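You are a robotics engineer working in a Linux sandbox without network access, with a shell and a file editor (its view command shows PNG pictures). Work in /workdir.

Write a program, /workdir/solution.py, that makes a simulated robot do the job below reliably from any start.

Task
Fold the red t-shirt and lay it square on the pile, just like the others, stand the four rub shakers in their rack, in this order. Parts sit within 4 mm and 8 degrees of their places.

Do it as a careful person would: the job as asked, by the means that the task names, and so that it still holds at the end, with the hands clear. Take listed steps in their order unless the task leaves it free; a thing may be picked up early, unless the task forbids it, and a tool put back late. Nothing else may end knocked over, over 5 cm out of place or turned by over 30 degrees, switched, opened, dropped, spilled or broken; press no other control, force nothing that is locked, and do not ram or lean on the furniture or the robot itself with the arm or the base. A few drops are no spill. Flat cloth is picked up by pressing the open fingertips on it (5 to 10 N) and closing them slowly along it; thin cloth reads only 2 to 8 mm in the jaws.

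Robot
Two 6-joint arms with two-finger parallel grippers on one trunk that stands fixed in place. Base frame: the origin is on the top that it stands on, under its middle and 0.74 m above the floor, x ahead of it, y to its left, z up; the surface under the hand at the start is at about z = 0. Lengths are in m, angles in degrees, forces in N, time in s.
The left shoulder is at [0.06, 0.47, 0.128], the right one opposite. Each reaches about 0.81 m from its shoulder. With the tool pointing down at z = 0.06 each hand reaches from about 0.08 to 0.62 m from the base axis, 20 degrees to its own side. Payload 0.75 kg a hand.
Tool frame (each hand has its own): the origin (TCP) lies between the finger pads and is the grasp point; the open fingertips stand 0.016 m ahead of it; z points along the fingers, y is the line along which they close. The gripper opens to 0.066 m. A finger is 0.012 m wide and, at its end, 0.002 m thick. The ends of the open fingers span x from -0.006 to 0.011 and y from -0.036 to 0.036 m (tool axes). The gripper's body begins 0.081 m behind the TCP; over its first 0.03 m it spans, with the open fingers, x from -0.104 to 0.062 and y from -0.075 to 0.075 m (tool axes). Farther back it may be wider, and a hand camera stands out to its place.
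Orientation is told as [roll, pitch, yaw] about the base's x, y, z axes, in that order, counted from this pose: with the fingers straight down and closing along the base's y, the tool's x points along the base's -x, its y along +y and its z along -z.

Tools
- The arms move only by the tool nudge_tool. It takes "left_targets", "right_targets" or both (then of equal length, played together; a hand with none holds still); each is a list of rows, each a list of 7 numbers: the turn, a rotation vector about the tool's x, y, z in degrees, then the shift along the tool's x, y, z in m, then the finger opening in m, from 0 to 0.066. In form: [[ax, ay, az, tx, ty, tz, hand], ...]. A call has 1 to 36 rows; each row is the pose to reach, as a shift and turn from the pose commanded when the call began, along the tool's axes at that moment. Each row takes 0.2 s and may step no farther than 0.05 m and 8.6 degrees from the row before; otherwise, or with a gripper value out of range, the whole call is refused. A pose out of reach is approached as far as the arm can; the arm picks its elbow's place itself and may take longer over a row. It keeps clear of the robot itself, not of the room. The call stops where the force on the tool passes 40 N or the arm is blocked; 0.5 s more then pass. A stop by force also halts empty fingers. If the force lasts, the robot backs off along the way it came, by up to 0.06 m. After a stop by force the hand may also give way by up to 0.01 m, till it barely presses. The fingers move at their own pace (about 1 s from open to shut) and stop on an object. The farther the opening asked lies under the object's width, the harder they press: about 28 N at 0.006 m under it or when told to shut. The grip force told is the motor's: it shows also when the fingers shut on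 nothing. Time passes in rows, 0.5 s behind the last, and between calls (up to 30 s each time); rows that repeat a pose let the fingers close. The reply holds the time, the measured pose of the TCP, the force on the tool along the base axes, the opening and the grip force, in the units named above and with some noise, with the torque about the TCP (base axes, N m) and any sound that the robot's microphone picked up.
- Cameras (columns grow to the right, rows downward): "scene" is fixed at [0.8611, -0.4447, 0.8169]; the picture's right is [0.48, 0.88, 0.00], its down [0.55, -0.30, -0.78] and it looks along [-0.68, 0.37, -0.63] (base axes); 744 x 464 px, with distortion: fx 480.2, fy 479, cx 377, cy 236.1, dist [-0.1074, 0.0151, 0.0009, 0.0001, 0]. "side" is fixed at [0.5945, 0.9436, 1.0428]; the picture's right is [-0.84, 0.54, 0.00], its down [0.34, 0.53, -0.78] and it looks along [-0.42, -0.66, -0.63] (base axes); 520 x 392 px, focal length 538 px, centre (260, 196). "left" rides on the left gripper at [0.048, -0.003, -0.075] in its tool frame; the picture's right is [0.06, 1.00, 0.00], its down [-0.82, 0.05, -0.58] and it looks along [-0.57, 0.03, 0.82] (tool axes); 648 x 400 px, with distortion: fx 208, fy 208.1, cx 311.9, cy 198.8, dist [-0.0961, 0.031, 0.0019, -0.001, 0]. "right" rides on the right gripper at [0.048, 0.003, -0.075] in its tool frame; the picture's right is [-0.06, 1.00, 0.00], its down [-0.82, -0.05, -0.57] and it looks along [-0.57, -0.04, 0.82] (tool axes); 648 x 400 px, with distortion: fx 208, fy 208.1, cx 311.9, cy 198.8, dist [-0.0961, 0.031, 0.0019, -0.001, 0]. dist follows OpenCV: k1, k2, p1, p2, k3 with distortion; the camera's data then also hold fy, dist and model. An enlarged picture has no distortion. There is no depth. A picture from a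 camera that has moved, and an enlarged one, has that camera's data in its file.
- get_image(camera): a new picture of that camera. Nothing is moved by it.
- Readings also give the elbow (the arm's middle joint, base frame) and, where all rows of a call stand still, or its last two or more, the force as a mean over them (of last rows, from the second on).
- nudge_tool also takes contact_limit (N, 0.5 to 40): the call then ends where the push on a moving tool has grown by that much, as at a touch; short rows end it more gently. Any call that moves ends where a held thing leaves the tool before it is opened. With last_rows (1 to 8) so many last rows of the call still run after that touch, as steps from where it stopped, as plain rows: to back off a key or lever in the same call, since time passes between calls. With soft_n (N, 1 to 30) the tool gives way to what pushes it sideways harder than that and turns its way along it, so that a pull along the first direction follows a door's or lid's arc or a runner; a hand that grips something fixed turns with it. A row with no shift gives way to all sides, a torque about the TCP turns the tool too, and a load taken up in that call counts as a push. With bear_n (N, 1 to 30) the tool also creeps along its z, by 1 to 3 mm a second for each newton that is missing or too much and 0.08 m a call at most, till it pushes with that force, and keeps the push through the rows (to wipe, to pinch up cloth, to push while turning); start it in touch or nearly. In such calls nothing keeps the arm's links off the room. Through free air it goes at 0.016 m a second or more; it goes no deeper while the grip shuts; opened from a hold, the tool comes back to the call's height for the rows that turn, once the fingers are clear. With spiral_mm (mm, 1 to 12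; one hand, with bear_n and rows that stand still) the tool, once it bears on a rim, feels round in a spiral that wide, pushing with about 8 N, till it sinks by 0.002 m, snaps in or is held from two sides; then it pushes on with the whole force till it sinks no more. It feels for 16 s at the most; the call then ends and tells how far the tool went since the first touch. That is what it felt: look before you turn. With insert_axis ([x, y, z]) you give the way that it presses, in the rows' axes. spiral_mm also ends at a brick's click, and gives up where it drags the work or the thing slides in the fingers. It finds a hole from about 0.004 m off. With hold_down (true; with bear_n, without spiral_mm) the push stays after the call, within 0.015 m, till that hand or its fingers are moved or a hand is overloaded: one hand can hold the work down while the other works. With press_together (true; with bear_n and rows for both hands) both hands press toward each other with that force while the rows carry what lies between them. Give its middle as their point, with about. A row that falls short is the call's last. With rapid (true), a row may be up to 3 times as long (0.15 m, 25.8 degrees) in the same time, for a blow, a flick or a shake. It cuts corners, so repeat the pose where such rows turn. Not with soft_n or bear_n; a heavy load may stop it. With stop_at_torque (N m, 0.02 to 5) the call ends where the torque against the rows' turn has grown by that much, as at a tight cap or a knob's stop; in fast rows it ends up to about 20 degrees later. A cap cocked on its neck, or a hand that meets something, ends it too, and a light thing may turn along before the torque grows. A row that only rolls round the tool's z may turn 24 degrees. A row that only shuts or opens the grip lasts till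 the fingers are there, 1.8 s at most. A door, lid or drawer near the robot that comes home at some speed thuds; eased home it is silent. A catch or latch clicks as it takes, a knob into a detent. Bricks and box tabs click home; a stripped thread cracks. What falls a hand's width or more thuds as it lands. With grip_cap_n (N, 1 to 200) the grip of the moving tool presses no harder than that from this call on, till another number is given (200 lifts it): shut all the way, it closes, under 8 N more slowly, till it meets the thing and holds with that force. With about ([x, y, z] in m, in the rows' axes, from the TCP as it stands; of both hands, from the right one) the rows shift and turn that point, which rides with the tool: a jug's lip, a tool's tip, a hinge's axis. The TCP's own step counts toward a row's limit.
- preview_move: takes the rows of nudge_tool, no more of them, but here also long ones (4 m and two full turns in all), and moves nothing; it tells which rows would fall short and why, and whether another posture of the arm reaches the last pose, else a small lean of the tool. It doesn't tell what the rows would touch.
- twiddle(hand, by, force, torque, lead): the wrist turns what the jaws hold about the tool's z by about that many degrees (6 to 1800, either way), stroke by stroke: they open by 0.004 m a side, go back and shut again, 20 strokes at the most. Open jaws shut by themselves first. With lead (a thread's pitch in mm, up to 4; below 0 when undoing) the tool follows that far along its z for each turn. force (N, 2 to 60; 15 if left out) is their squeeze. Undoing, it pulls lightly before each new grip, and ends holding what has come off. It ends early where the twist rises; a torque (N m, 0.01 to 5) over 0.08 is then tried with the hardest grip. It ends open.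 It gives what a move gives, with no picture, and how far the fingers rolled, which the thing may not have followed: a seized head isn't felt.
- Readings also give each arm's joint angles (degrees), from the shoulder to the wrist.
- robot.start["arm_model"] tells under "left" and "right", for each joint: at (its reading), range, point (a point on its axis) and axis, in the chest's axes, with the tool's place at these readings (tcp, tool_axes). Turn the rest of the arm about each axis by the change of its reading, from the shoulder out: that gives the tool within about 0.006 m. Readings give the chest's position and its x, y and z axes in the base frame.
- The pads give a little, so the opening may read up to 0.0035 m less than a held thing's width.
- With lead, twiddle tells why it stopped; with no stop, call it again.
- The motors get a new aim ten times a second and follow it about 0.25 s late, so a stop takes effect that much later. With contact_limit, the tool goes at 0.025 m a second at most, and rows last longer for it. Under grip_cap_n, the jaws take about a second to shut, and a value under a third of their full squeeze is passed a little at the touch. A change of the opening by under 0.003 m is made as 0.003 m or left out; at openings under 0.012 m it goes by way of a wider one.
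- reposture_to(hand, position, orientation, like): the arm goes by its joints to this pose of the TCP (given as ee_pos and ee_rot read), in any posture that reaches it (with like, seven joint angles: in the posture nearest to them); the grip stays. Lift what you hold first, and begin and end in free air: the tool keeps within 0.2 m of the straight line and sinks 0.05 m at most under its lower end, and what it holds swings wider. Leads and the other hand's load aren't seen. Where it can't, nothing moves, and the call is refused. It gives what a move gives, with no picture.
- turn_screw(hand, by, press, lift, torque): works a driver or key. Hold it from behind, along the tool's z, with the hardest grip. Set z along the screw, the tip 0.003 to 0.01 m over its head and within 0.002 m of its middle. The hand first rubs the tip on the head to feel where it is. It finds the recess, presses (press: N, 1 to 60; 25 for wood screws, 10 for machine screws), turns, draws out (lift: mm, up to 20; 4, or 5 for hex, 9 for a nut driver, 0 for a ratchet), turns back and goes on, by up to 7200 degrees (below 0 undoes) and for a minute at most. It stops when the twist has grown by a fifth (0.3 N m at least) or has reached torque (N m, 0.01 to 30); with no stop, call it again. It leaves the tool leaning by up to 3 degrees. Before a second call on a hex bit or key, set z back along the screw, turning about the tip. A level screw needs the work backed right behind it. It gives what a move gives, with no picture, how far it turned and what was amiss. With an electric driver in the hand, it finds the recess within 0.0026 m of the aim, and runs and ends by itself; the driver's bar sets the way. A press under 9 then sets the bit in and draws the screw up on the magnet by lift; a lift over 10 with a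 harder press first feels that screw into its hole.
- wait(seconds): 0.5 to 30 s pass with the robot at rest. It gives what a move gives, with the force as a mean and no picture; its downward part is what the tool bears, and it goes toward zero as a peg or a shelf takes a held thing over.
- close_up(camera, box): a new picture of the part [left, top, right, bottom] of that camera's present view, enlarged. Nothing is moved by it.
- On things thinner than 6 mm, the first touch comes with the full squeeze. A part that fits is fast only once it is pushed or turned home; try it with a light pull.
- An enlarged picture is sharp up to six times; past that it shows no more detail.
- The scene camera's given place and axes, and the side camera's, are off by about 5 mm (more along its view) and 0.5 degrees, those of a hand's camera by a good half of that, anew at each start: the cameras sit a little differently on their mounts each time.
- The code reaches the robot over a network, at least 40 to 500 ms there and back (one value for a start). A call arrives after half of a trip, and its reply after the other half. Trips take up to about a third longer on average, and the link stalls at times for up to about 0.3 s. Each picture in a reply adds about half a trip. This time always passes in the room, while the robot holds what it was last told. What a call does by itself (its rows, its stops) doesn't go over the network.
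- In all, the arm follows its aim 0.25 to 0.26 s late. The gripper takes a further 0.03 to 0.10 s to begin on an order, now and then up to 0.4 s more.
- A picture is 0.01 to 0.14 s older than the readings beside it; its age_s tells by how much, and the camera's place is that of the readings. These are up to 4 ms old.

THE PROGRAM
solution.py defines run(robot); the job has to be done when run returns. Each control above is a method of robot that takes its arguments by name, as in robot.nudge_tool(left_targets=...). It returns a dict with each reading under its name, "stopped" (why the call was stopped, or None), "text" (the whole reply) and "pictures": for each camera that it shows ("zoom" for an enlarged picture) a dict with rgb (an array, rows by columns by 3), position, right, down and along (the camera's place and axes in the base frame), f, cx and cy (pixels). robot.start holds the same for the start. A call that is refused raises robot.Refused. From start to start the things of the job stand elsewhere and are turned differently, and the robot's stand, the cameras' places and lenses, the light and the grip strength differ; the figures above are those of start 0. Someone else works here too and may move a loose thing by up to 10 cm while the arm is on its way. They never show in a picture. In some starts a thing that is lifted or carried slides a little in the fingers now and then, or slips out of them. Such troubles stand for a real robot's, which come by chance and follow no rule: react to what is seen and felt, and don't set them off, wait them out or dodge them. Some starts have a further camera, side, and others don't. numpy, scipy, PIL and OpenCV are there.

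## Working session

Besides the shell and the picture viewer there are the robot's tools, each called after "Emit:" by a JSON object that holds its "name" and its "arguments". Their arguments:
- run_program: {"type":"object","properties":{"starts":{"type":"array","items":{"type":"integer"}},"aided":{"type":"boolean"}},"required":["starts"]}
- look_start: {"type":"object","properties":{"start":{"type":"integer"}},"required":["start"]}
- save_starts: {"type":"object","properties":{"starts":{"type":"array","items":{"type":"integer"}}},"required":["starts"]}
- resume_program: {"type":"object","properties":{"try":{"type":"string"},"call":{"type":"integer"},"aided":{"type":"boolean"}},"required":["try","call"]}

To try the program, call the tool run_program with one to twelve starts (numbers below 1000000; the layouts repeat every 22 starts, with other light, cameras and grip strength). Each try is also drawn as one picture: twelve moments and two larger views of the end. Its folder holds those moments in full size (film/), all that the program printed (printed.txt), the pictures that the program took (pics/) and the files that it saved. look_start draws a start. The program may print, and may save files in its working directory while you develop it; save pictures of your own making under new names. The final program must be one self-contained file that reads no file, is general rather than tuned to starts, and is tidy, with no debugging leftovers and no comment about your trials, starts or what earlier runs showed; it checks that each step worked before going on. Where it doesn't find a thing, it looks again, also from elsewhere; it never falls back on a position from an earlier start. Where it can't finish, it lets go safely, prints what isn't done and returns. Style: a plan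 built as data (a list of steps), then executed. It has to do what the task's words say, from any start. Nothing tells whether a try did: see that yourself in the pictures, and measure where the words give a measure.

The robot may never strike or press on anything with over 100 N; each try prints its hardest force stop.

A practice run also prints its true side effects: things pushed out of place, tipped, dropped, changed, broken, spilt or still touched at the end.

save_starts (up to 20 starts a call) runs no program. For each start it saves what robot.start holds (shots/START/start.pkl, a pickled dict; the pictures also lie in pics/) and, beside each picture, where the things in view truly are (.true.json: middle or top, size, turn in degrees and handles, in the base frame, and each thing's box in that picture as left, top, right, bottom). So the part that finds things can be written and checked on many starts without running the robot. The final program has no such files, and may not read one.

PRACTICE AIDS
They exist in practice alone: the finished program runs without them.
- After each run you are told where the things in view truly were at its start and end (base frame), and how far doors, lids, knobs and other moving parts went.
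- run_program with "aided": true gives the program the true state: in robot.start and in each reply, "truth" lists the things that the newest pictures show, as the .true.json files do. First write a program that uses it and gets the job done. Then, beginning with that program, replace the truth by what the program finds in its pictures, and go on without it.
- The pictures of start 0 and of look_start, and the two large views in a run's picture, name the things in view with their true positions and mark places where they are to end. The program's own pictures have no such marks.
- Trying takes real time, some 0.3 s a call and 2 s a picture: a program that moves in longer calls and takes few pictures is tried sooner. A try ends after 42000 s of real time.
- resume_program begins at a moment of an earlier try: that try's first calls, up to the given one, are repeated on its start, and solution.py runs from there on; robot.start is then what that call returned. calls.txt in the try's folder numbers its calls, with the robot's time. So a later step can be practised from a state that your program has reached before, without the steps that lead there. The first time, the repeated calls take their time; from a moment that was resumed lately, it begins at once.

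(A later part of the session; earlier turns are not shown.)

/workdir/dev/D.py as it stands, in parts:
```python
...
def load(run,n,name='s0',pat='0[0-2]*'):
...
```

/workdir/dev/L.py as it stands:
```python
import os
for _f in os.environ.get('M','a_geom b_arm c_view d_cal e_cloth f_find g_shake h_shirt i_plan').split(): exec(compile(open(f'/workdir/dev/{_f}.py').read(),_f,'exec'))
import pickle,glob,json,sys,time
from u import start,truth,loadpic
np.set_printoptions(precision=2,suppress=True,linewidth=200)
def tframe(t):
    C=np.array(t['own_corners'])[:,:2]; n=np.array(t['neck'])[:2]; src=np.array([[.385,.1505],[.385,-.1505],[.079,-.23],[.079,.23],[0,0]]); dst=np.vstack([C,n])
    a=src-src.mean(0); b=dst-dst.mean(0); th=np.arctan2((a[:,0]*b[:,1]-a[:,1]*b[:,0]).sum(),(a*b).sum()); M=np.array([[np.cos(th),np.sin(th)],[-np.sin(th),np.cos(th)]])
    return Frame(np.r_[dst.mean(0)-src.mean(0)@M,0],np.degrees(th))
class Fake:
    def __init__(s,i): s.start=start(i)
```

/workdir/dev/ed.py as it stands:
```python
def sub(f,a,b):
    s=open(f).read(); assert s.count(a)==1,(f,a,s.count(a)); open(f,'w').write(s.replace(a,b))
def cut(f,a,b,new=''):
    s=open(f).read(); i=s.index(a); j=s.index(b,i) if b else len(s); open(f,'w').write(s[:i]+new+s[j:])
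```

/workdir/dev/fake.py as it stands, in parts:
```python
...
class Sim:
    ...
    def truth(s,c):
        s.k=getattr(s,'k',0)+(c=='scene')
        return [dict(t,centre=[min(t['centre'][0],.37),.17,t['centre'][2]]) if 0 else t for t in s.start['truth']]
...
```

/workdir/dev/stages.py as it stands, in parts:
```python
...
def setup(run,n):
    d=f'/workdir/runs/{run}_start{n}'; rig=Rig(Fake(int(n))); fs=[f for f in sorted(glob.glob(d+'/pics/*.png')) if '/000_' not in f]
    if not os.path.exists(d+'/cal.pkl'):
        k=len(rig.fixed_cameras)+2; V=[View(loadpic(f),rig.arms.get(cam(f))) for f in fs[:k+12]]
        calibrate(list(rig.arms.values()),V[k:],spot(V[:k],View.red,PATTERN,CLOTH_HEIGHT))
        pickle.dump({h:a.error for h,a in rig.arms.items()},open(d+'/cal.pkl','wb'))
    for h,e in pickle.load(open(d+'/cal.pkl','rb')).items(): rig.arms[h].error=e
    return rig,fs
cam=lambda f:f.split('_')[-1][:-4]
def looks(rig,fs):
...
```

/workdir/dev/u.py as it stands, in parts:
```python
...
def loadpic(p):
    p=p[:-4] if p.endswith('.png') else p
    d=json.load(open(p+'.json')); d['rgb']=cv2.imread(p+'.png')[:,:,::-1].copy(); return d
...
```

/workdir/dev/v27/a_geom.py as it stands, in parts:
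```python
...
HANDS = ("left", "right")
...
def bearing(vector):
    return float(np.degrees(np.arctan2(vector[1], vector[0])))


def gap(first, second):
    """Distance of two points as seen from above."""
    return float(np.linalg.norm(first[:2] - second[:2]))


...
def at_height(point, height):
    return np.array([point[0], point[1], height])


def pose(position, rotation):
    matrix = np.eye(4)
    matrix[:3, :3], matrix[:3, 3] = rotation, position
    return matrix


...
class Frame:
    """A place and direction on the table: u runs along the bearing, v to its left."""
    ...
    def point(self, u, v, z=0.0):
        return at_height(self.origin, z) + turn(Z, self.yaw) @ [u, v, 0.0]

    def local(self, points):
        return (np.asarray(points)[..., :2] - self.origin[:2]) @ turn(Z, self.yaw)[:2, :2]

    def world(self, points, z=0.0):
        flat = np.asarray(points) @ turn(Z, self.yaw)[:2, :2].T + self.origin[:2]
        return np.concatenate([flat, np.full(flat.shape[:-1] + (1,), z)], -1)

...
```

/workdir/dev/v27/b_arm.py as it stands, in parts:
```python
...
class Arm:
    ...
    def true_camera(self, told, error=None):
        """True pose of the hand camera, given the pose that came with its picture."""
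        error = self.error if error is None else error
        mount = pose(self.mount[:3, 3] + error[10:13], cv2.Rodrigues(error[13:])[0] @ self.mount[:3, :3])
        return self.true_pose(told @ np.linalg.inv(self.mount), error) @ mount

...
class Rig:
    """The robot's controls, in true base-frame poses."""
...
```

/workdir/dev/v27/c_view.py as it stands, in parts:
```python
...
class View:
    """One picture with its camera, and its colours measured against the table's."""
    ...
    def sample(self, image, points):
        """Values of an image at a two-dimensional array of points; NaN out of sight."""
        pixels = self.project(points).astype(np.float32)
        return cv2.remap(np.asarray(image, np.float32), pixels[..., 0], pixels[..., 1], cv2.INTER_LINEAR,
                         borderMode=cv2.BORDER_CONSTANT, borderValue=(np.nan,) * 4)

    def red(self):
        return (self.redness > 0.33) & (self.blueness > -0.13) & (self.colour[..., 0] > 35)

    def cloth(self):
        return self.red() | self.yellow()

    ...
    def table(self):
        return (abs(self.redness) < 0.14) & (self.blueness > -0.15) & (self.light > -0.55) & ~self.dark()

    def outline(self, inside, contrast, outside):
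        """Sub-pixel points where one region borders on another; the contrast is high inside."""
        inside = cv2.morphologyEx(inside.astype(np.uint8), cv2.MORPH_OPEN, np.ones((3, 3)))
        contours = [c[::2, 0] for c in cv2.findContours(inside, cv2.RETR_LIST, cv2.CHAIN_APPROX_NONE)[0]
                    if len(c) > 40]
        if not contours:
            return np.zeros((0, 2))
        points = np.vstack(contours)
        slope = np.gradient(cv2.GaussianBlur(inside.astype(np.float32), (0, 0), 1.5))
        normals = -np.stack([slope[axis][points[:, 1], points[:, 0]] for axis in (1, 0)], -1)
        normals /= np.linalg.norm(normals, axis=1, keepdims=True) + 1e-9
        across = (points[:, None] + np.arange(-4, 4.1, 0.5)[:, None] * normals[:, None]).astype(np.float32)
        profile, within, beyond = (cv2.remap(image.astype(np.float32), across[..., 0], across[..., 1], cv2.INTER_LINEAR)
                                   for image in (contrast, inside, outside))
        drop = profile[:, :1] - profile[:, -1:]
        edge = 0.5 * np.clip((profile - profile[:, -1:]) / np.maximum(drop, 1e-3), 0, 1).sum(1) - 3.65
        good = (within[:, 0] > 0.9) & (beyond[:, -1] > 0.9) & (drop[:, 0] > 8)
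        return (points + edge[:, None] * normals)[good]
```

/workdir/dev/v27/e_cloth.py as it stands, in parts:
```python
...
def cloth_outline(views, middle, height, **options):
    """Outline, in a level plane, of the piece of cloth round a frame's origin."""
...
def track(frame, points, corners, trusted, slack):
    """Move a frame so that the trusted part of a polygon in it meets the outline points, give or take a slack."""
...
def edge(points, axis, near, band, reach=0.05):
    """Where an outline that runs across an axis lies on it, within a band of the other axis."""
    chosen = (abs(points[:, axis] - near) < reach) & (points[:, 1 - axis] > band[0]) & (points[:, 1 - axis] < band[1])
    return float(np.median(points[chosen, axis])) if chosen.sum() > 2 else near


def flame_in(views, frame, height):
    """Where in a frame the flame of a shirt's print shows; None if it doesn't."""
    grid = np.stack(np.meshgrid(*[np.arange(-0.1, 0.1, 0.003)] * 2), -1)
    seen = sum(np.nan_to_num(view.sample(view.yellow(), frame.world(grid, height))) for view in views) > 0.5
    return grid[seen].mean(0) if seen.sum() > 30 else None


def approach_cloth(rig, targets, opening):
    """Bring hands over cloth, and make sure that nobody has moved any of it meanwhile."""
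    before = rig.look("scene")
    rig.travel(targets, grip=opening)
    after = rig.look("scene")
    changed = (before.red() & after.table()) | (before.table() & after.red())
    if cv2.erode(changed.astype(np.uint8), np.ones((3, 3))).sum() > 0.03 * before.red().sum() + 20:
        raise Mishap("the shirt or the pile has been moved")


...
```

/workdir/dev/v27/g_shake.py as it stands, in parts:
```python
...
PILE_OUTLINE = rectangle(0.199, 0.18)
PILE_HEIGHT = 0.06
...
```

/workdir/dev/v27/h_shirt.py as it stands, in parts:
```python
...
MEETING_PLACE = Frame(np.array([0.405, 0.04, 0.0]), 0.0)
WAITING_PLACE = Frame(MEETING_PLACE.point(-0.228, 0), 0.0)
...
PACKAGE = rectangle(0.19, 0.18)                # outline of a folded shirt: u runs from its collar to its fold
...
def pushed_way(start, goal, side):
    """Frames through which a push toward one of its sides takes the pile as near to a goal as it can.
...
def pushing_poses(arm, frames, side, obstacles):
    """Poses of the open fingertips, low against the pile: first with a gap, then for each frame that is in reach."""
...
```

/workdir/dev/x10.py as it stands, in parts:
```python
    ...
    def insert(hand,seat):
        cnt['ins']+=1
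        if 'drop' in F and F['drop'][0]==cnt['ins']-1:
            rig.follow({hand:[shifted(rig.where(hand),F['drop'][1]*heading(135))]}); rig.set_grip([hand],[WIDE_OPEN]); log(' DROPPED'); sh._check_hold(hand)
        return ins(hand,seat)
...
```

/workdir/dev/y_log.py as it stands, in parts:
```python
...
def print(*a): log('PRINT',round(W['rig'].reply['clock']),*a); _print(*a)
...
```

View /tmp/a.png

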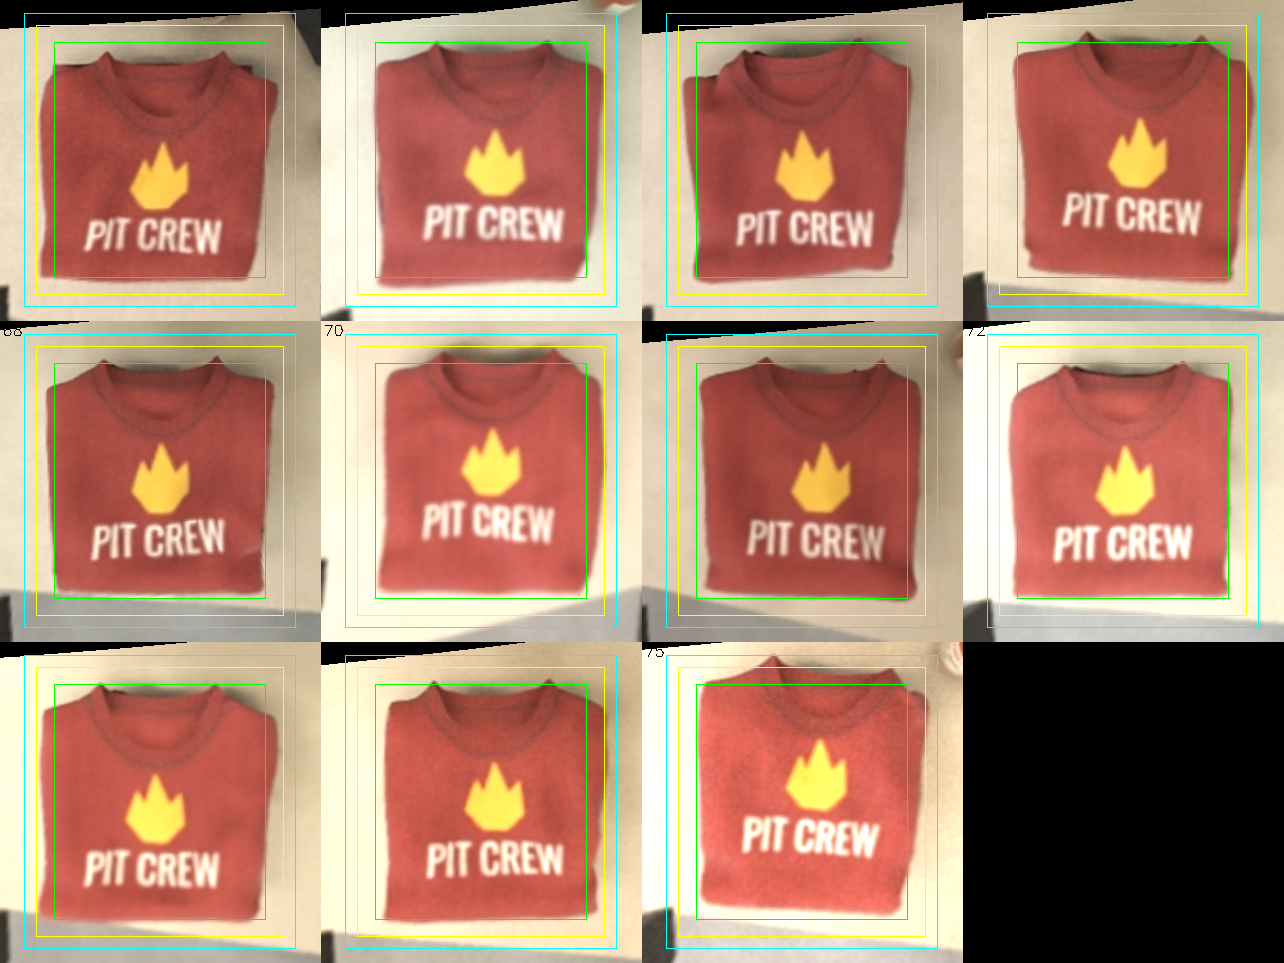

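```bash
cd /workdir/dev; cat > /tmp/e.py <<'EOF'
import sys; sys.path.insert(0,'.')
from ed import *
sub('e_cloth.py','(before.red() & after.table()) | (before.table() & after.red())','(before.red() & after.bare_table()) | (before.bare_table() & after.red())')
sub('c_view.py','''    def outline(self, inside''','''    def bare_table(self):
        """Of the table's own tint, unlike a grey glint on an arm."""
        return self.table() & (self.blueness < 0.08)

    def outline(self, inside''')
EOF
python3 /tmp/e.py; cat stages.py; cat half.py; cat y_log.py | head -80
```

```text
# usage: stages.py RUN n,n,.. [cols] : rectified pictures of every shirt look
from L import *
def setup(run,n):
    d=f'/workdir/runs/{run}_start{n}'; rig=Rig(Fake(int(n))); fs=[f for f in sorted(glob.glob(d+'/pics/*.png')) if '/000_' not in f]
    if not os.path.exists(d+'/cal.pkl'):
        k=len(rig.fixed_cameras)+2; V=[View(loadpic(f),rig.arms.get(cam(f))) for f in fs[:k+12]]
        calibrate(list(rig.arms.values()),V[k:],spot(V[:k],View.red,PATTERN,CLOTH_HEIGHT))
        pickle.dump({h:a.error for h,a in rig.arms.items()},open(d+'/cal.pkl','wb'))
    for h,e in pickle.load(open(d+'/cal.pkl','rb')).items(): rig.arms[h].error=e
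    return rig,fs
cam=lambda f:f.split('_')[-1][:-4]
def looks(rig,fs):
    out=[]
    for a,b in zip(fs[16:],fs[17:]):
        if (cam(a),cam(b))!=('left','right'): continue
        T=[]
        for f in (a,b):
            j=json.load(open(f[:-4]+'.json')); M=pose(j['position'],np.array([j['right'],j['down'],j['along']]).T); arm=rig.arms[cam(f)]
            M=arm.true_camera(M); tool=M@np.linalg.inv(arm.mount); T.append(M[:3,3]+.42*tool[:3,:3]@arm.CLEAR_SIGHT)
        if np.linalg.norm(T[0]-T[1])<.05: out.append((a,b,(T[0]+T[1])/2))
    return out
def both(V,F,u,v,h,res):
    g=np.stack(np.meshgrid(np.arange(*u,res),np.arange(*v,res),indexing='ij'),-1); W=F.world(g,h)
    ims=[np.nan_to_num(x.sample(x.rgb,W)) for x in V]; im=np.where((g[...,1]>0)[...,None],ims[0],ims[1])
    return cv2.convertScaleAbs(im[...,::-1].copy(),alpha=1.3)
if __name__=='__main__':
    rows=[]; res=float(sys.argv[4]) if len(sys.argv)>4 else .0016
    for n in sys.argv[2].split(','):
        rig,fs=setup(sys.argv[1],n); Ls=looks(rig,fs); row=[]; last=None
        for a,b,m in Ls:
            if last is not None and int(os.path.basename(a)[:3])-last<6: continue
            last=int(os.path.basename(a)[:3])
            V=[View(loadpic(f),rig.arms[cam(f)]) for f in (a,b)]
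            im=both(V,Frame(m,0),(-.22,.22),(-.17,.17),.008,res); cv2.putText(im,f'{n}:{last}',(2,12),0,.4,(0,0,0),1); row.append(im)
        print(n,[os.path.basename(l[0])[:3] for l in Ls]); rows.append(row[1:])
    c=max(map(len,rows)); cv2.imwrite('/tmp/a.png',np.vstack([np.hstack(r+[r[0]*0]*(c-len(r))) for r in rows]))
# usage: half.py RUN n,n : strip before / after halving in one frame
from stages import *
tiles=[]; res=.0013
for n in sys.argv[2].split(','):
    rig,fs=setup(sys.argv[1],n); Ls=looks(rig,fs); k=next(i for i in range(1,len(Ls)) if Ls[i][2][0]-Ls[i-1][2][0]>.07)
    F=Frame(Ls[k-1][2],0); ims=[]
    for a,b,m in Ls[k-1:k+1]:
        V=[View(loadpic(f),rig.arms[cam(f)]) for f in (a,b)]; ims.append(both(V,F,(-.22,.26),(-.14,.14),.01,res))
    m=((ims[0][...,2]>1.4*ims[0][...,1].astype(float))&(ims[0][...,2]>60)).astype(np.uint8)
    cv2.drawContours(ims[1],cv2.findContours(m,0,1)[0],-1,(0,255,0),1); cv2.putText(ims[0],n,(2,12),0,.5,(255,0,0),1); tiles.append(np.hstack(ims))
while len(tiles)%4: tiles.append(tiles[0]*0)
cv2.imwrite('/tmp/a.png',np.vstack([np.hstack(tiles[i:i+4]) for i in range(0,len(tiles),4)]))


# ======== dev logging
import pickle, traceback
KEYS={0: [0.8611, -0.4447, 0.8169], 1: [0.7478, 0.2271, 0.8163], 2: [0.8541, 0.2491, 0.8313], 3: [0.2683, 0.7929, 1.0738], 4: [0.9828, 0.1521, 0.8279], 5: [0.6093, -0.5188, 1.1902], 6: [0.0495, -0.5448, 0.9983], 7: [0.6767, -0.1217, 0.9905], 8: [1.1013, 0.6173, 0.9086], 9: [0.7106, -0.5382, 1.1465], 10: [-0.0473, 0.7638, 1.2941], 11: [0.7795, 0.3854, 0.6086], 12: [1.0785, 0.3218, 0.8714], 13: [0.6958, 0.1759, 0.9681], 14: [0.8486, 0.0836, 0.8948], 15: [0.3443, 0.847, 0.6523], 16: [0.9339, 0.4815, 1.0687], 17: [-0.0033, 0.5659, 0.8991], 18: [0.7715, 0.384, 0.8658], 19: [0.6913, 0.3875, 0.81], 20: [0.5069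, 0.4492, 0.9773], 21: [1.0272, 0.0637, 0.7745], 22: [0.7999, 0.1817, 0.9378], 23: [0.2074, -1.2481, 1.2381], 24: [0.7654, 0.2095, 0.9243], 25: [1.0669, 0.2261, 0.9479], 26: [0.9275, 0.2658, 0.8678], 27: [0.5721, -0.3276, 0.8598], 28: [0.6448, -0.2214, 0.9765], 29: [0.5665, 0.3926, 0.9526], 30: [0.0231, -0.8779, 0.8083], 31: [0.7595, -0.2829, 0.7368], 32: [0.5636, 0.5141, 0.9338], 33: [0.6334, 0.3467, 0.8107], 34: [0.804, 0.0475, 0.7408], 35: [0.8356, -0.385, 1.1967], 36: [1.1995, 0.1278, 1.0251], 37: [1.5198, 0.0324, 1.1095], 38: [0.946, 0.1506, 1.2001], 39: [0.8218, 0.1685, 0.7879]}
def start_no(robot):
    p=robot.start['pictures']['scene']['position']
    return min(KEYS,key=lambda k:np.abs(np.array(KEYS[k])-p).sum())
LOG=[]
def log(*a):
    s=' '.join(str(np.round(x,3)) if isinstance(x,(np.ndarray,float)) else str(x) for x in a); LOG.append(s); open('log.txt','w').write('\n'.join(LOG)+'\n')
def mosaic(name,views,frame,h=.006,u=(-.06,.44),v=(-.27,.27),res=.001,pts=None,lines=()):
    g=np.stack(np.meshgrid(np.arange(*u,res),np.arange(*v,res),indexing='ij'),-1); W=frame.world(g,h); ims=[]
    for V in views:
        im=np.nan_to_num(V.sample(V.rgb,W)).astype(np.uint8)[...,::-1].copy()
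        for a,b in lines: cv2.line(im,*[(int((p[1]-v[0])/res),int((p[0]-u[0])/res)) for p in (a,b)],(0,255,0),1)
        ims.append(im)
    cv2.imwrite(name+'.png',np.hstack(ims))
def zoom(rig,cam,P,r=.25):
    V=rig.look(cam) if cam in HANDS else rig.fixed[cam]
    px=V.project(np.array([P+[a,b,c] for a in(-r,r) for b in(-r,r) for c in(0,.1)])); H,W=V.rgb.shape[:2]
    box=[max(0,px[:,0].min()),max(0,px[:,1].min()),min(W,px[:,0].max()),min(H,px[:,1].max())]
    try: rig.robot.close_up(camera=cam,box=[int(b) for b in box])
    except Exception as e: log('zoom',e)

mm=lambda v:(np.asarray(v)*1000).round().astype(int).tolist()
def fr(f): return mm(f.origin[:2])+[round(float(f.yaw),1)] if f else None
W={}
def spy(cls,name,f,pre=None):
    old=cls[name] if isinstance(cls,dict) else getattr(cls,name)
    def new(*a,**k):
        if pre: pre(*a)
        r=old(*a,**k); f(r,*a); return r
    cls.__setitem__(name,new) if isinstance(cls,dict) else setattr(cls,name,new)
_print=print
def print(*a): log('PRINT',round(W['rig'].reply['clock']),*a); _print(*a)
def truths():
    return W['rig'].robot.get_image(camera='scene').get('truth',[]) if 'truth' in W['rig'].robot.start else []
def truth_now(tag,f):
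    T=truths(); t=[t for t in T if t['name']=='red t-shirt']; P=sorted([t for t in T if t['name'].startswith('folded')],key=lambda t:-t['centre'][2])
    if P and f is None: f=Frame(at_height(P[0]['centre'],0),P[0]['yaw']-90)
    if t and f: log('T',tag,'corners',mm(f.local(t[0]['corners'])),'hem',mm(f.local(t[0]['own_corners'][:2])),'neck',mm(f.local(t[0]['neck'])),'top',t[0]['top_z'],'slabs',fr(f),[mm(f.local(p['centre'])) for p in P[1:]])
def made(s,*a,**k): W[type(s).__name__]=s
def rigged(r,s,robot):
    W['rig']=s; s.fixed={c:View(robot.start['pictures'][c]) for c in s.fixed_cameras}
spy(Rig,'__init__',rigged)
for c in (Table,PileWork,ShirtWork,ShakerWork): spy(c,'__init__',lambda r,s,*a:made(s))
spy(ShirtWork,'_look',lambda r,s:W.update(views=r)); spy(PileWork,'look',lambda r,s:W.update(view=r))
G=globals()
spy(G,'calibrate',lambda r,*a:log(' cal',fr(r[0]),np.array(r[1])))
spy(G,'pinch',lambda r,rig,T,*a:log(' pinch',[(h[0],rig.opening(h),mm(tip_of(rig.where(h))-tip_of(T[h]))) for h in T],round(rig.reply['clock'])))
spy(G,'holds_cloth',lambda r,rig,h:r or log('  no cloth',h,rig.opening(h)))
spy(Rig,'follow',lambda r,g,*a:r or log('  stop',str(g.reply['stopped'])[:110],[k for k in g.reply if 'reach' in k],[mm(g.where(h)[:3,3]) for h in a[0]]))
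spy(PileWork,'measure',lambda r,s:log(' pile',fr(s.table.pile)))
spy(PileWork,'_push',lambda r,s,h,p,e:log(' push',h,len(p),fr(e)))
spy(ShirtWork,'side_is_in',lambda r,s,h:log(' side',h,r,mm(s._overhang(h)),fr(s.frame)))
spy(ShirtWork,'_measure_halved',lambda r,w:log(' halved',fr(w.frame),mm([edge(w.points,0,s*.095,(-.06,.06),.03) for s in(-1,1)]),mm([edge(w.points,1,s*.09,(u-.02,u+.02),.04) for s in(1,-1) for u in(-.05,.06)])))
spy(Table,'survey',lambda r,t,*a:log(' survey',fr(t.pile),fr(t.rack),[mm(s.centre)+([] if s.stands else [round(bearing(s.axis))]) for s in t.loose],t.filled))
spy(Table,'inspect_rack',lambda r,t:log(' rack',fr(t.rack),t.filled))
spy(ShakerWork,'_take_aim',lambda r,s,h,sh,*a:log(' aim',h,mm(sh.centre),np.round(r[0]),'->',mm(r[1][0].centre),np.round(r[1][1:]),round(s.rig.reply['clock'])))
spy(ShakerWork,'_insert',lambda r,s,h,seat:log(' insert',r,mm(s.rig.where(h)[:3,3]-seat[:3,3])))
spy(Rig,'can_reach',lambda r,g,h,*p:r or log('  cannot',h,mm(p[-1][:3,3])))
def after_step(ok,step):
    rig,sw,t,pw=W['rig'],W['ShirtWork'],W['Table'],W['PileWork']; n=step.name
    log('==',n,ok,round(rig.reply['clock']))
    try:
        pickle.dump(dict(arms={h:dict(a.__dict__) for h,a in rig.arms.items()}),open('arms.pkl','wb'))
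        if 'right side' in n: mosaic('m1',W['views'],sw.frame)
        if 'in half' in n: mosaic('m2',W['views'],sw.frame,h=.018,u=(-.15,.15),v=(-.15,.15)); truth_now('half',sw.frame)
        if 'round' in n: mosaic('m3',W['views'],WAITING_PLACE,h=.018,u=(-.15,.15),v=(-.15,.15)); truth_now('turned',sw.frame)
        if 'to the shirt' in n: truth_now('fetched',None)
        if 'lay the' in n: mosaic('m4',[W['view']],t.pile,h=.075,u=(-.15,.15),v=(-.15,.15)); truth_now('laid',None)
        if 'back to' in n: log(' home',fr(pw.home)); mosaic('m5',[W['view']],t.pile,h=.075,u=(-.15,.15),v=(-.15,.15)); truth_now('back',None)
    except Exception: log(traceback.format_exc())
spy(G,'execute',after_step)
_run=run
VAR={}
def run(robot):
    n=start_no(robot); G.update(VAR.get(n,{})); W['n']=n; log(n,VAR.get(n))
    try: _run(robot); zoom(W['rig'],'scene',W['Table'].pile.point(0,0),.12); zoom(W['rig'],'scene',W['Table'].rack.point(0,0),.1)
```

```bash
cd /workdir/dev; cat > t36.py <<'EOF'
from stages import *
SL={'024':'52:402,308,100 53:400,423,93 54:382,238,94 55:385,402,99 56:391,305,99 57:404,369,97 58:419,284,94 59:404,425,100 60:379,329,103 61:422,301,93 62:362,272,91 63:418,435,89',
'027':'64:301,300,107 65:364,294,95 66:346,305,86 67:395,426,96 68:410,358,94 70:391,378,76 71:399,385,103 72:401,410,95 73:405,314,98 74:391,316,96 75:398,435,98'}
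num=lambda f:int(os.path.basename(f).split('_')[0])
def sides(P):
    e=np.array([[edge(P,1,s*.09,(u-.02,u+.02),.04) for s in(1,-1)] for u in(-.055,.06)])*1000
    return np.r_[e.mean(1),e[:,0]-e[:,1]]
def foldang(P):
    a,b=[edge(P,0,.095,(v-.025,v+.025),.03) for v in(.045,-.045)]; return (a+b)*500,-np.degrees((a-b)/.09)
R=[]
for run in SL:
  for a in SL[run].split():
    n,p=a.split(':'); x,y,yaw=map(float,p.split(',')); T=Frame(np.array([x,y,0])/1000,yaw-90)
    rig,fs=setup(run,n); Ls=looks(rig,fs); a,b,m=Ls[-1]
    V=[View(loadpic(f),rig.arms[cam(f)]) for f in (a,b)]
    pv=[]
    for f in fs:
        if cam(f)not in HANDS or num(f)<num(Ls[-2][0]): continue
        j=json.load(open(f[:-4]+'.json')); arm=rig.arms[cam(f)]; M=arm.true_camera(pose(j['position'],np.array([j['right'],j['down'],j['along']]).T)); tool=M@np.linalg.inv(arm.mount)
        t=M[:3,3]+.36*tool[:3,:3]@arm.CLEAR_SIGHT
        if cam(f)=='left' and .04<t[2]<.11 and t[0]>.25: pv.append((f,t))
    bef=[f for f,t in pv if num(f)<num(a) and gap(t,MEETING_PLACE.origin)<.06][-1]; aft=[f for f,t in pv if num(f)>num(b)][0]; fin=[f for f,t in pv if gap(t,T.origin)<.06][-1]
    g=dict(ground=lambda v:~v.cloth())
    P=cloth_outline([View(loadpic(bef),rig.arms['left'])],MEETING_PLACE,.05,**g); F=track(MEETING_PLACE,P,PACKAGE,lambda l:(abs(l)<.15).all(1),.015)
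    hid=[F.world(s*PILE_OUTLINE,z) for s in(.6,1.1) for z in(0,PILE_HEIGHT)]
    Q=cloth_outline(V,WAITING_PLACE,.01,hidden=hid); S=Frame(m,0)
    for _ in range(3): S=track(S,Q,PACKAGE,lambda l:(abs(l)<.13).all(1),.008)
    Q=S.local(Q); fl=flame_in(V,S,.025)
    va=View(loadpic(aft),rig.arms['left']); A=F.local(cloth_outline([va],F,.07,**g)); fa=flame_in([va],F,.085)
    vf=View(loadpic(fin),rig.arms['left']); E=T.local(cloth_outline([vf],T,.07,**g)); fe=flame_in([vf],T,.085)
    r=np.r_[int(n),F.local(S.origin)[1]*1000,S.yaw-F.yaw,sides(Q),foldang(Q),fl*1000,sides(A),foldang(A),fa*1000,sides(E),foldang(E),fe*1000]; R.append(r)
    s=lambda v:' '.join('%4.0f'%x for x in v)
    print(s(r[:3]),'| pre',s(r[3:11]),'| laid',s(r[11:19]),'| end',s(r[19:]),flush=True)
R=np.array(R); np.save('t36.npy',R); r=R.mean(0); print(s(r[:3]),'| pre',s(r[3:11]),'| laid',s(r[11:19]),'| end',s(r[19:])); r=R.std(0); print(s(r[:3]),'| pre',s(r[3:11]),'| laid',s(r[11:19]),'| end',s(r[19:]))
print('cols: n dv dyaw | c_collar c_fold w_collar w_fold fold_u fold_ang flame_u flame_v')
EOF
python3 -W ignore t36.py
```

```text
  52    8    6 | pre   -6   -1  188  186   96   -2   -4  -14 | laid   -5   -3  190  185  106    1    4  -10 | end    3    6  184  179  101    1    6   -4
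  53    4    1 | pre   -2    3  186  185   94    0   -4   -1 | laid   -1   -0  197  177  101    3   -1    2 | end    3    4  196  181   91    2   -9    2
  54   -7    8 | pre    0   -0  184  189   94    1   -3   -2 | laid   -1   -7  197  189  105    1    7   -0 | end    9    2  197  184   99    1    1   14
  55    6   -5 | pre   -1   -6  175  200   94   -1    4    1 | laid  -11   -4  201  188  105    0    9    3 | end   -7   -5  195  185  111   -1   19    1
  56    4    2 | pre    5   -3  183  178   97    4   -6   -4 | laid   -7   -6  195  180  101    4   -4   -2 | end   -5   -5  192  181  101    3    0   -4
  57    3   -1 | pre   -3    2  173  182   96   -2   -2   -4 | laid   -8   -9  195  179  106    0    8   -6 | end   -6   -4  185  173  102    1    8   -4
  58    6    2 | pre    0   -0  195  183   96    1    6    3 | laid   -6   -3  203  180  101    0    5    7 | end    1    2  202  178   96   -1    4   10
  59   -8   -1 | pre    1   -0  176  186   96    1  -10   -2 | laid    7   -2  197  184  104   -3   -2    9 | end    9    5  192  180   95   -2   -7   11
  60   -8    5 | pre    4   -1  187  188   96    1   -5   -2 | laid   -5   -2  187  176   96    4   -7    2 | end   -3    1  184  175   94    4   -5    2
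  61   -4    1 | pre    1   -0  182  187   96    1   -1   -2 | laid   -4   -3  194  184   99    2   -2   -2 | end   -4   -4  196  183   97    0   -2   -6
  62  -10    6 | pre   -0    4  178  187   95    0    0    0 | laid   -6   -7  195  179  101    3    3   -5 | end    7   -3  194  176   85   -2  -12   16
  63   -8   -6 | pre    3   -2  189  176   95   -1   -7    3 | laid   -1   -2  207  185   99    3   -6    2 | end    4    3  198  183   98    2   -4    5
  64   -7    3 | pre   14    9  206  201   91    4   11   16 | laid   -1   -6  198  184   99    2   10    4 | end   -1   -8  196  181  103    1   17   -0
  65   -7    8 | pre    3   -0  180  180   93    3   -1   10 | laid    3   -2  198  177  104    3   -1    9 | end    7    4  194  178  105    3    5   11Traceback (most recent call last):
  File "/workdir/dev/t36.py", line 22, in <module>
    bef=[f for f,t in pv if num(f)<num(a) and gap(t,MEETING_PLACE.origin)<.06][-1]; aft=[f for f,t in pv if num(f)>num(b)][0]; fin=[f for f,t in pv if gap(t,T.origin)<.06][-1]
        ~~~~~~~~~~~~~~~~~~~~~~~~~~~~~~~~~~~~~~~~~~~~~~~~~~~~~~~~~~~~~~~~~~~~~~^^^^
IndexError: list index out of range
```

```bash
cd /workdir/dev; python3 - <<'EOF'
from ed import *
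sub('t36.py',"num(f)<num(Ls[-2][0])","num(f)<num(Ls[-1][0])-70")
sub('t36.py',"    s=lambda v","    pickle.dump(dict(F=(F.origin,F.yaw),T=(T.origin,T.yaw),bef=bef,aft=aft,fin=fin,pv=[(f,t) for f,t in pv if num(f)>num(b)]),open(f'/workdir/runs/{run}_start{n}/lay.pkl','wb'))\n    s=lambda v")
EOF
python3 -W ignore t36.py | tail -15
cat > t37.py <<'EOF'
from stages import *
rows=[]
for a in sys.argv[1:]:
    run,n=a.split(':'); rig,fs=setup(run,n); D=pickle.load(open(f'/workdir/runs/{run}_start{n}/lay.pkl','rb')); row=[]
    for f,t in D['pv']:
        if int(os.path.basename(f)[:3])>int(os.path.basename(D['fin'])[:3]): break
        v=View(loadpic(f),rig.arms['left']); F=Frame(t,bearing(v.pose[:3,0])-90); F=Frame(F.point(.02,0),F.yaw)
        try: F=track(F,cloth_outline([v],F,.07,ground=lambda v:~v.cloth()),PACKAGE,lambda l:(abs(l)<.15).all(1),.015)
        except Mishap: continue
        res=.001; r=np.arange(-.13,.13,res); g=np.stack(np.meshgrid(r,r,indexing='ij'),-1)
        im=cv2.convertScaleAbs(np.nan_to_num(v.sample(v.rgb,F.world(g,.07))).astype(np.uint8)[...,::-1].copy(),alpha=1.3)
        cv2.putText(im,f'{n} {os.path.basename(f)[:3]} {F.origin[0]:.2f} {F.origin[1]:.2f} {F.yaw:.0f}',(2,250),0,.45,(255,0,0),1); row.append(im)
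    rows.append(row[:6])
c=max(map(len,rows)); cv2.imwrite('/tmp/a.png',np.vstack([np.hstack(r+[r[0]*0]*(c-len(r))) for r in rows]))
EOF
python3 -W ignore t37.py 024:62 024:54 024:55 027:67
```

```text
  63   -8   -6 | pre    3   -2  189  176   95   -1   -7    3 | laid   -1   -2  207  185   99    3   -6    2 | end    4    3  198  183   98    2   -4    5
  64   -7    3 | pre   14    9  206  201   91    4   11   16 | laid   -1   -6  198  184   99    2   10    4 | end   -1   -8  196  181  103    1   17   -0
  65   -7    8 | pre    3   -0  180  180   93    3   -1   10 | laid    3   -2  198  177  104    3   -1    9 | end    7    4  194  178  105    3    5   11
  66  -16   10 | pre    0    1  178  181   94   -1    3    2 | laid   -8   -6  196  171   98    7    4    1 | end   -4   -5  192  170   98    6    8    2
  67   12   -7 | pre    0   -7  175  188   96   -0   -8    4 | laid    4    1  203  182  105   -4   -0   10 | end    9    7  202  183  100   -4   -3   12
  68   -4    4 | pre    5   -1  170  181   93    3   -1    2 | laid   -2   -4  193  181  103   -0    4    1 | end   -1   -2  192  178   96   -0    0   -0
  70  -11   -5 | pre    2   -1  179  181   95    2   -6    5 | laid   -1   -0  192  182  105    3   -4    2 | end   10    6  185  182   94   -0  -14    9
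  71   14  -12 | pre    1   -5  175  192   95   -0   -1    8 | laid    1    2  189  180  102   -2    1   12 | end    8    7  186  176   97   -2    1   15
  72   -5   -0 | pre    4   -0  168  183   95    0   -2    2 | laid   -6  -10  189  184  105   -0    4   -2 | end   -2   -2  188  181   99    1    3    2
  73  -10    8 | pre    6   11  185  205   96    0   -2    5 | laid   -6   -9  206  187  103    2    6   -3 | end   -1   -6  200  185  102    1    8   -4
  74    5   -2 | pre    0   -1  182  182   96    1   -8    1 | laid    5   -1  191  179  106    2   -1    6 | end   12    9  188  178  101    2   -1   12
  75   -5   -2 | pre   -3   -5  187  173   99    1  -15    1 | laid    5   -1  196  175  104   -2   -9    8 | end    8    2  195  175   92   -3  -19   12
  63   -2    1 | pre    2   -0  182  186   95    1   -3    1 | laid   -2   -4  196  181  103    1    1    2 | end    2    1  193  179   98    1    0    5
   7    8    5 | pre    4    4    8    8    2    2    5    6 | laid    5    3    5    4    3    3    5    5 | end    6    5    5    4    5    2    9    7
cols: n dv dyaw | c_collar c_fold w_collar w_fold fold_u fold_ang flame_u flame_v
```

View /tmp/a.png

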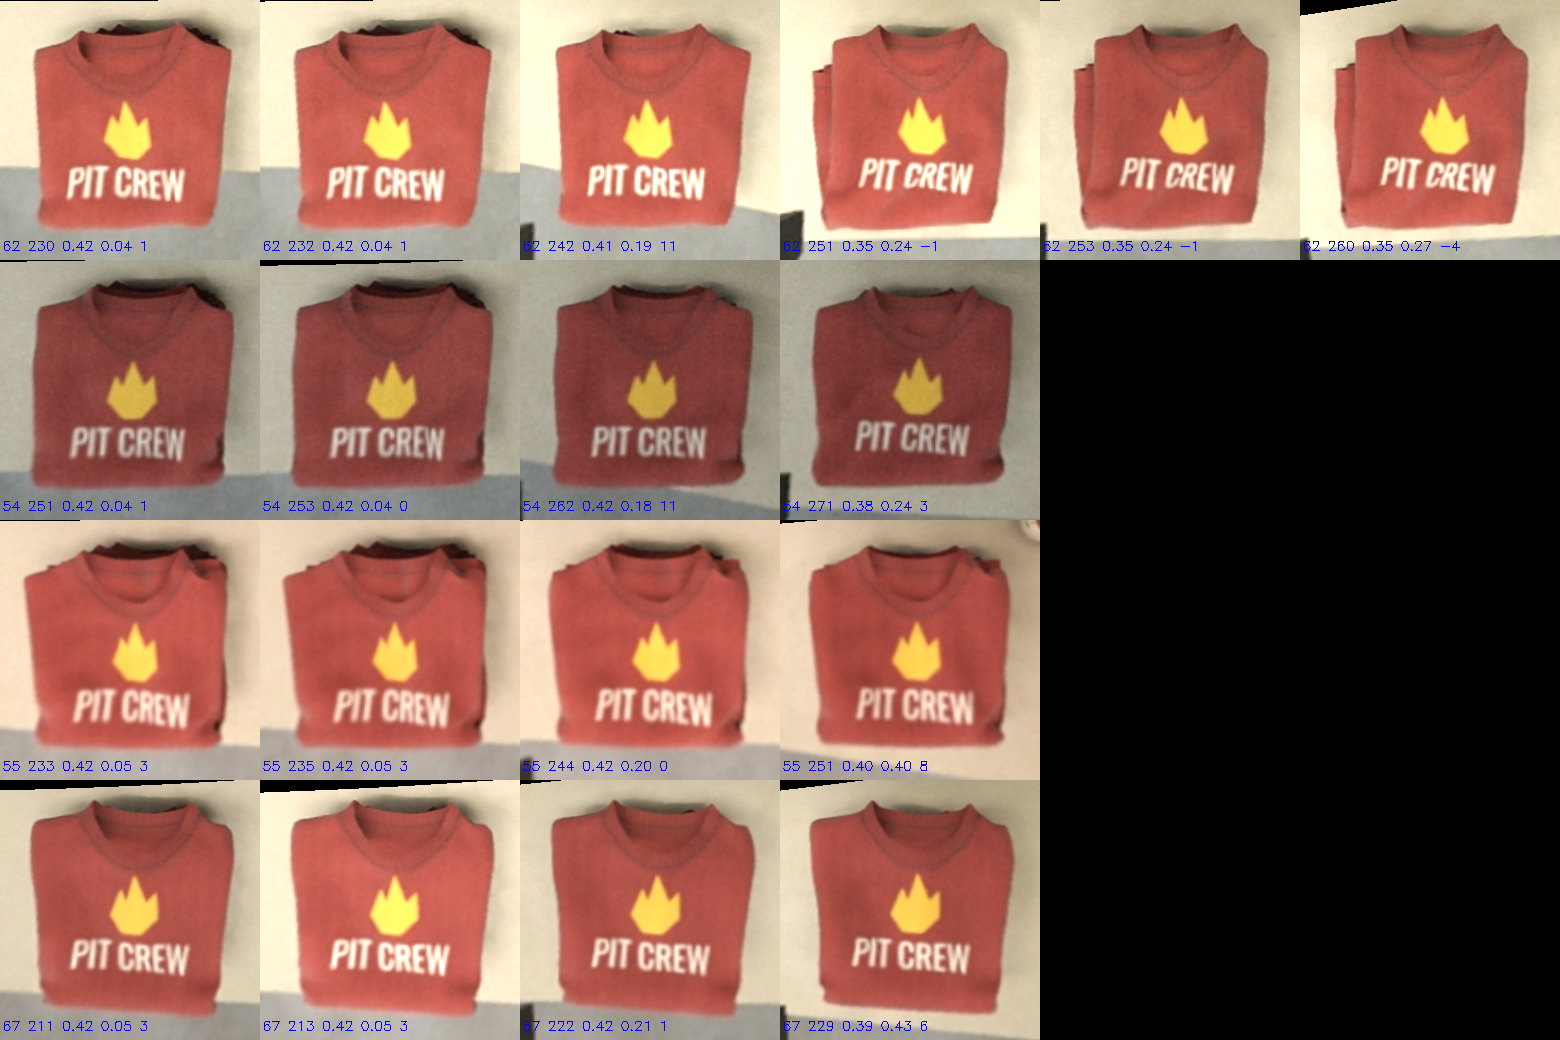

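```bash
cd /workdir; sed -n 236,252p runs/024_start62/calls.txt | cut -c1-200; ls runs/024_start62/pics | grep -E '^2(4|5)[0-9].*png' | tr '\n' ' '; cd dev; cat > t38.py <<'EOF'
from stages import *
for run,n,home in (('024','62',None),('022','40',None)):
    T=[t for t in truth(int(n)) if t['name'].startswith('folded')]; t=max(T,key=lambda t:t['centre'][2]); print(n,t['centre'],t['yaw'])
rig,fs=setup('024','62'); T=[t for t in truth(62) if t['name'].startswith('folded')]; t=max(T,key=lambda t:t['centre'][2])
home=Frame(at_height(t['centre'],0),t['yaw']-90); pile=Frame(np.array([.41,.19,0]),11)
for hand,side in product(HANDS,(0,90,180,270)):
    fr=pushed_way(pile,home,side); P=pushing_poses(rig.arms[hand],fr,side,np.array([[0,0,.05,1.]])); print(hand,side,len(fr),len(P),fr[-1].origin,fr[-1].yaw)
EOF
python3 -W ignore t38.py
```

```text
236 332.0 s get_image
237 333.5 s nudge_tool
238 333.6 s get_image
239 335.9 s nudge_tool
240 336.3 s preview_move
241 336.4 s preview_move
242 338.4 s nudge_tool
243 338.5 s get_image
244 340.6 s nudge_tool
245 342.3 s nudge_tool
246 342.3 s get_image
247 344.8 s nudge_tool
248 344.9 s get_image
249 345.9 s nudge_tool
250 346.0 s get_image
251 346.1 s get_image
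252 347.6 s nudge_tool
242_left.png 243_scene.png 245_scene.png 251_left.png 253_left.png 254_scene.png 256_scene.png 62 [0.339, 0.263, 0.051] 86.0
40 [0.339, 0.263, 0.051] 86.0
left 0 1 2 [0.41 0.19 0.  ] 11
left 90 10 0 [0.39 0.28 0.  ] 12.0
left 180 7 0 [0.35 0.18 0.  ] 5.0
left 270 1 2 [0.41 0.19 0.  ] 11
right 0 1 0 [0.41 0.19 0.  ] 11
right 90 10 1 [0.39 0.28 0.  ] 12.0
right 180 7 0 [0.35 0.18 0.  ] 5.0
right 270 1 0 [0.41 0.19 0.  ] 11
```

```bash
cd /workdir/dev; cat > t39.py <<'EOF'
from L import *
obs=np.array([[0,0,.05,1.]])
for n in (62,54):
  rig=Rig(Fake(n)); import stages; rig,_=stages.setup('024',str(n))
  for name,leans in (('14-36',range(14,37,2)),('10-46',range(10,47,2))):
    G=pushing_poses.__globals__; G['PUSH_LEANS']=sorted(leans,key=lambda l:abs(l-20))
    for x in (.38,.41,.44):
        row=[]
        for yaw in (-16,0,16):
            ys=np.arange(.06,.36,.005); ok={}
            for h in HANDS:
                ok[h]=[y for y in ys if len(pushing_poses(rig.arms[h],[Frame(np.array([x,y,0]),yaw)],90,obs))==2]
            row.append('R<=%.3f L>=%.3f'%(max(ok['right'],default=0),min(ok['left'],default=9)))
        back=[y for y in np.arange(.1,.5,.01) if len(pushing_poses(rig.arms['left'],[Frame(np.array([x,y,0]),5)],180,obs))==2]
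        print(n,name,x,' | '.join(row),'back from y>=%.2f'%min(back,default=9))
EOF
python3 -W ignore t39.py; cat t6.py; cat fake.py
```

```text
62 14-36 0.38 R<=0.265 L>=0.125 | R<=0.240 L>=0.160 | R<=0.190 L>=0.190 back from y>=0.17
62 14-36 0.41 R<=0.250 L>=0.140 | R<=0.220 L>=0.180 | R<=0.160 L>=0.215 back from y>=0.23
62 14-36 0.44 R<=0.235 L>=0.160 | R<=0.195 L>=0.205 | R<=0.130 L>=0.245 back from y>=0.32
62 10-46 0.38 R<=0.300 L>=0.115 | R<=0.270 L>=0.145 | R<=0.210 L>=0.175 back from y>=0.14
62 10-46 0.41 R<=0.285 L>=0.130 | R<=0.250 L>=0.170 | R<=0.185 L>=0.200 back from y>=0.20
62 10-46 0.44 R<=0.265 L>=0.150 | R<=0.230 L>=0.190 | R<=0.150 L>=0.230 back from y>=0.27
54 14-36 0.38 R<=0.270 L>=0.125 | R<=0.245 L>=0.160 | R<=0.190 L>=0.190 back from y>=0.17
54 14-36 0.41 R<=0.250 L>=0.145 | R<=0.220 L>=0.185 | R<=0.165 L>=0.220 back from y>=0.23
54 14-36 0.44 R<=0.235 L>=0.160 | R<=0.200 L>=0.205 | R<=0.135 L>=0.250 back from y>=0.32
54 10-46 0.38 R<=0.300 L>=0.115 | R<=0.275 L>=0.150 | R<=0.215 L>=0.175 back from y>=0.15
54 10-46 0.41 R<=0.285 L>=0.130 | R<=0.255 L>=0.170 | R<=0.185 L>=0.200 back from y>=0.20
54 10-46 0.44 R<=0.270 L>=0.150 | R<=0.230 L>=0.195 | R<=0.155 L>=0.230 back from y>=0.27
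"kinematic dry run of the whole plan with ideal perception; prints worst hand clearance from shakers"
from fake import *
os.chdir('/workdir/dev'); src=''.join(open(f).read() for f in sorted(glob.glob('[a-i]_*.py')))
for i in map(int,sys.argv[1:]):
    g={'__name__':'__main__'}; exec(compile(src,'sol','exec'),g); T=truth(i); F=g['Frame']; r=Sim(i); W=dict(filled=[],step='',sh=None); worst={}
    class V0:
        def __init__(s,p,arm=None): s.told=pose(p['position'],np.array([p['right'],p['down'],p['along']]).T); s.arm=arm
        red=brown=cloth=table=lambda s:np.zeros((9,9),bool)
    g['View']=V0; sf=tframe([t for t in T if t['name']=='red t-shirt'][0]); p=max([t for t in T if t['name'].startswith('folded')],key=lambda t:t['centre'][2]); k=[t for t in T if t['name']=='display rack'][0]
    g['spot']=lambda v,c,cs,*a:F(sf.origin,sf.yaw) if len(cs)>20 else F(at_height(k['centre'],0),0)
    g['calibrate']=lambda a,v,f:(f,[1,1]); g['spot_pile']=lambda v:F(at_height(p['centre'],0),p['yaw']-90); g['track']=lambda f,*a:f
    g['spot_shakers']=lambda *a:[g['Shaker'](np.array(t['centre']),Z) for t in T if t['name']=='rub shaker']
    g['fit_rack']=lambda v,f:f; g['Table'].rack_has_moved=lambda *a:False; g['cap_cover']=lambda *a:1; g['flame_in']=lambda *a:np.zeros(2)
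    g['fit_shaker']=lambda v,s,h=0,height_spread=None:s if height_spread is None or any(gap(s.centre,q)<.01 for q in W['filled']) else None
    def dense(C): return np.vstack([np.linspace(a,b,int(np.linalg.norm(a-b)/.004)+2) for a,b in zip(C,np.roll(C,-1,0))])
    def outline(views,mid,h,hidden=None,ground=None):
        s=W.get('shirt')
        if hidden is None: return mid.world(dense(PACKAGE))[:,:2]
        if s.halved: return s.frame.world(dense(rectangle(.19,.175)))[:,:2]
        P=dense(PATTERN)
        for hand,side in SIDE.items():
            n=W.get(hand,0); v=P[:,1]*side
            if n: P[:,1]=side*np.minimum(v,np.where(n==1,np.interp(P[:,0],[.2,.34,.386],[.085,.14,.09]),.085))
        return s.frame.world(P)[:,:2]
    g['cloth_outline']=outline
    def pre(c,name,f):
        old=getattr(c,name) if not isinstance(c,dict) else c[name]
        def new(*a,**k): f(*a); return old(*a,**k)
        c.__setitem__(name,new) if isinstance(c,dict) else setattr(c,name,new)
    pre(g['ShirtWork'],'find',lambda s:W.update(shirt=s)); pre(g['ShirtWork'],'fold_side',lambda s,h:W.update({h:W.get(h,0)+1}))
    pre(g['ShakerWork'],'_insert',lambda s,h,seat:W['filled'].append(seat[:3,3])); pre(g['ShakerWork'],'_fetch',lambda s,h,sh,f:(W.update(sh=sh),W.setdefault('moves',[]).append((W['step'][10:22],h[0],sh.centre[:2].round(2).tolist()))))
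    pre(g,'execute',lambda st:(W.update(step=st.name,sh=None),setattr(r,'held',.045 if 'shakers' in st.name else .003)))
    pre(g['PileWork'],'is_home',lambda s:W.setdefault('push',[]).append([*(1000*s.home.local(s.table.pile.origin)).round(),round(s.table.pile.yaw-s.home.yaw)]))
    pre(g,'steer',lambda *a:a[-1]==16 and print('TOP'))
    old=r.nudge_tool
    def nt(**k):
        n=len(r.tr); o=old(**k); s=W.get('shirt')
        if s and s.table.rack and s.table.loose:
            ob=s.table.obstacles(W['sh']); ob=ob[(ob[:,2]==SHAKER_RADIUS)|(ob[:,3]==RACK_TOP)|(ob[:,3]>.15)]
            for t in r.tr[n:]:
                for h in HANDS:
                    P=HAND_POINTS@t[h][:3,:3].T+t[h][:3,3]; c=np.maximum(np.linalg.norm(P[:,None,:2]-ob[:,:2],axis=2)-ob[:,2],P[:,2:]-ob[:,3]); j=c.min(0).argmin()
                    if c.min()<worst.get(W['step'],(.015,))[0]: worst[W['step']]=(round(c.min(),3),h[0],ob[j].round(2).tolist())
        return o
    r.nudge_tool=nt; t0=time.time(); g['run'](r)
    print(i,r.n,'calls',round(r.r['clock']),'s; sep',min(np.linalg.norm((t['left']-t['right'])[:3,3]) for t in r.tr).round(3),'push',np.array(W['push']).astype(int).tolist(),len(W['moves']),str(worst).replace('np.float64',''),flush=True)
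"kinematic stand-in for the robot: checks row limits, returns the start's pictures"
from L import *
class Sim:
    class Refused(Exception): pass
    def __init__(s,i):
        s.start=start(i); s.start['truth']=truth(i); s.r={k:v for k,v in s.start.items()}; s.n=0; s.rows=0
        s.P={h:pose(s.r[h+'_ee_pos'],Rotation.from_euler('xyz',s.r[h+'_ee_rot'],degrees=True).as_matrix()@FINGERS_DOWN) for h in HANDS}; s.P0=dict(s.P); s.tr=[]
    def nudge_tool(s,left_targets=None,right_targets=None,**o):
        s.n+=1; P0=dict(s.P); T={h:np.array(t) for h,t in (('left',left_targets),('right',right_targets)) if t is not None}
        for k in range(len(next(iter(T.values())))):
            for h,t in T.items():
                assert 1<=len(t)<=36 and 0<=t[k,6]<=.066
                Q=P0[h]@pose(t[k,3:6],turn(t[k,:3],1)); a=np.linalg.norm(turn_between(s.P[h],Q)); d=np.linalg.norm((Q-s.P[h])[:3,3])
                assert a<8.6 and d<.05,(h,k,a,d)
                s.P[h]=Q; s.r[h+'_gripper_width']=t[k,6] or getattr(s,'held',.003)
            s.rows+=1; s.tr.append(dict(s.P))
        for h in HANDS: s.r[h+'_ee_pos']=s.P[h][:3,3].tolist(); s.r[h+'_ee_rot']=Rotation.from_matrix(s.P[h][:3,:3]@FINGERS_DOWN).as_euler('xyz',degrees=True).tolist()
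        s.r['stopped']=None; s.r['clock']=s.rows*.2+s.n*.7; return dict(s.r)
    def preview_move(s,**k): s.n+=0; s.pv=getattr(s,'pv',0)+1; return {'text':'every row is in reach'}
    def wait(s,seconds): return dict(s.r)
    def get_image(s,camera):
        p=dict(s.start['pictures'][camera])
        if camera in HANDS:
            D=s.P[camera]@np.linalg.inv(s.P0[camera]); p['position']=(D@np.r_[p['position'],1])[:3]
            for k in('right','down','along'): p[k]=D[:3,:3]@p[k]
            p['rgb']=p['rgb']*0+120
        return {'pictures':{camera:p},'truth':s.truth(camera)}
    def truth(s,c):
        s.k=getattr(s,'k',0)+(c=='scene')
        return [dict(t,centre=[min(t['centre'][0],.37),.17,t['centre'][2]]) if 0 else t for t in s.start['truth']]
    def close_up(s,camera,box): return {}
```

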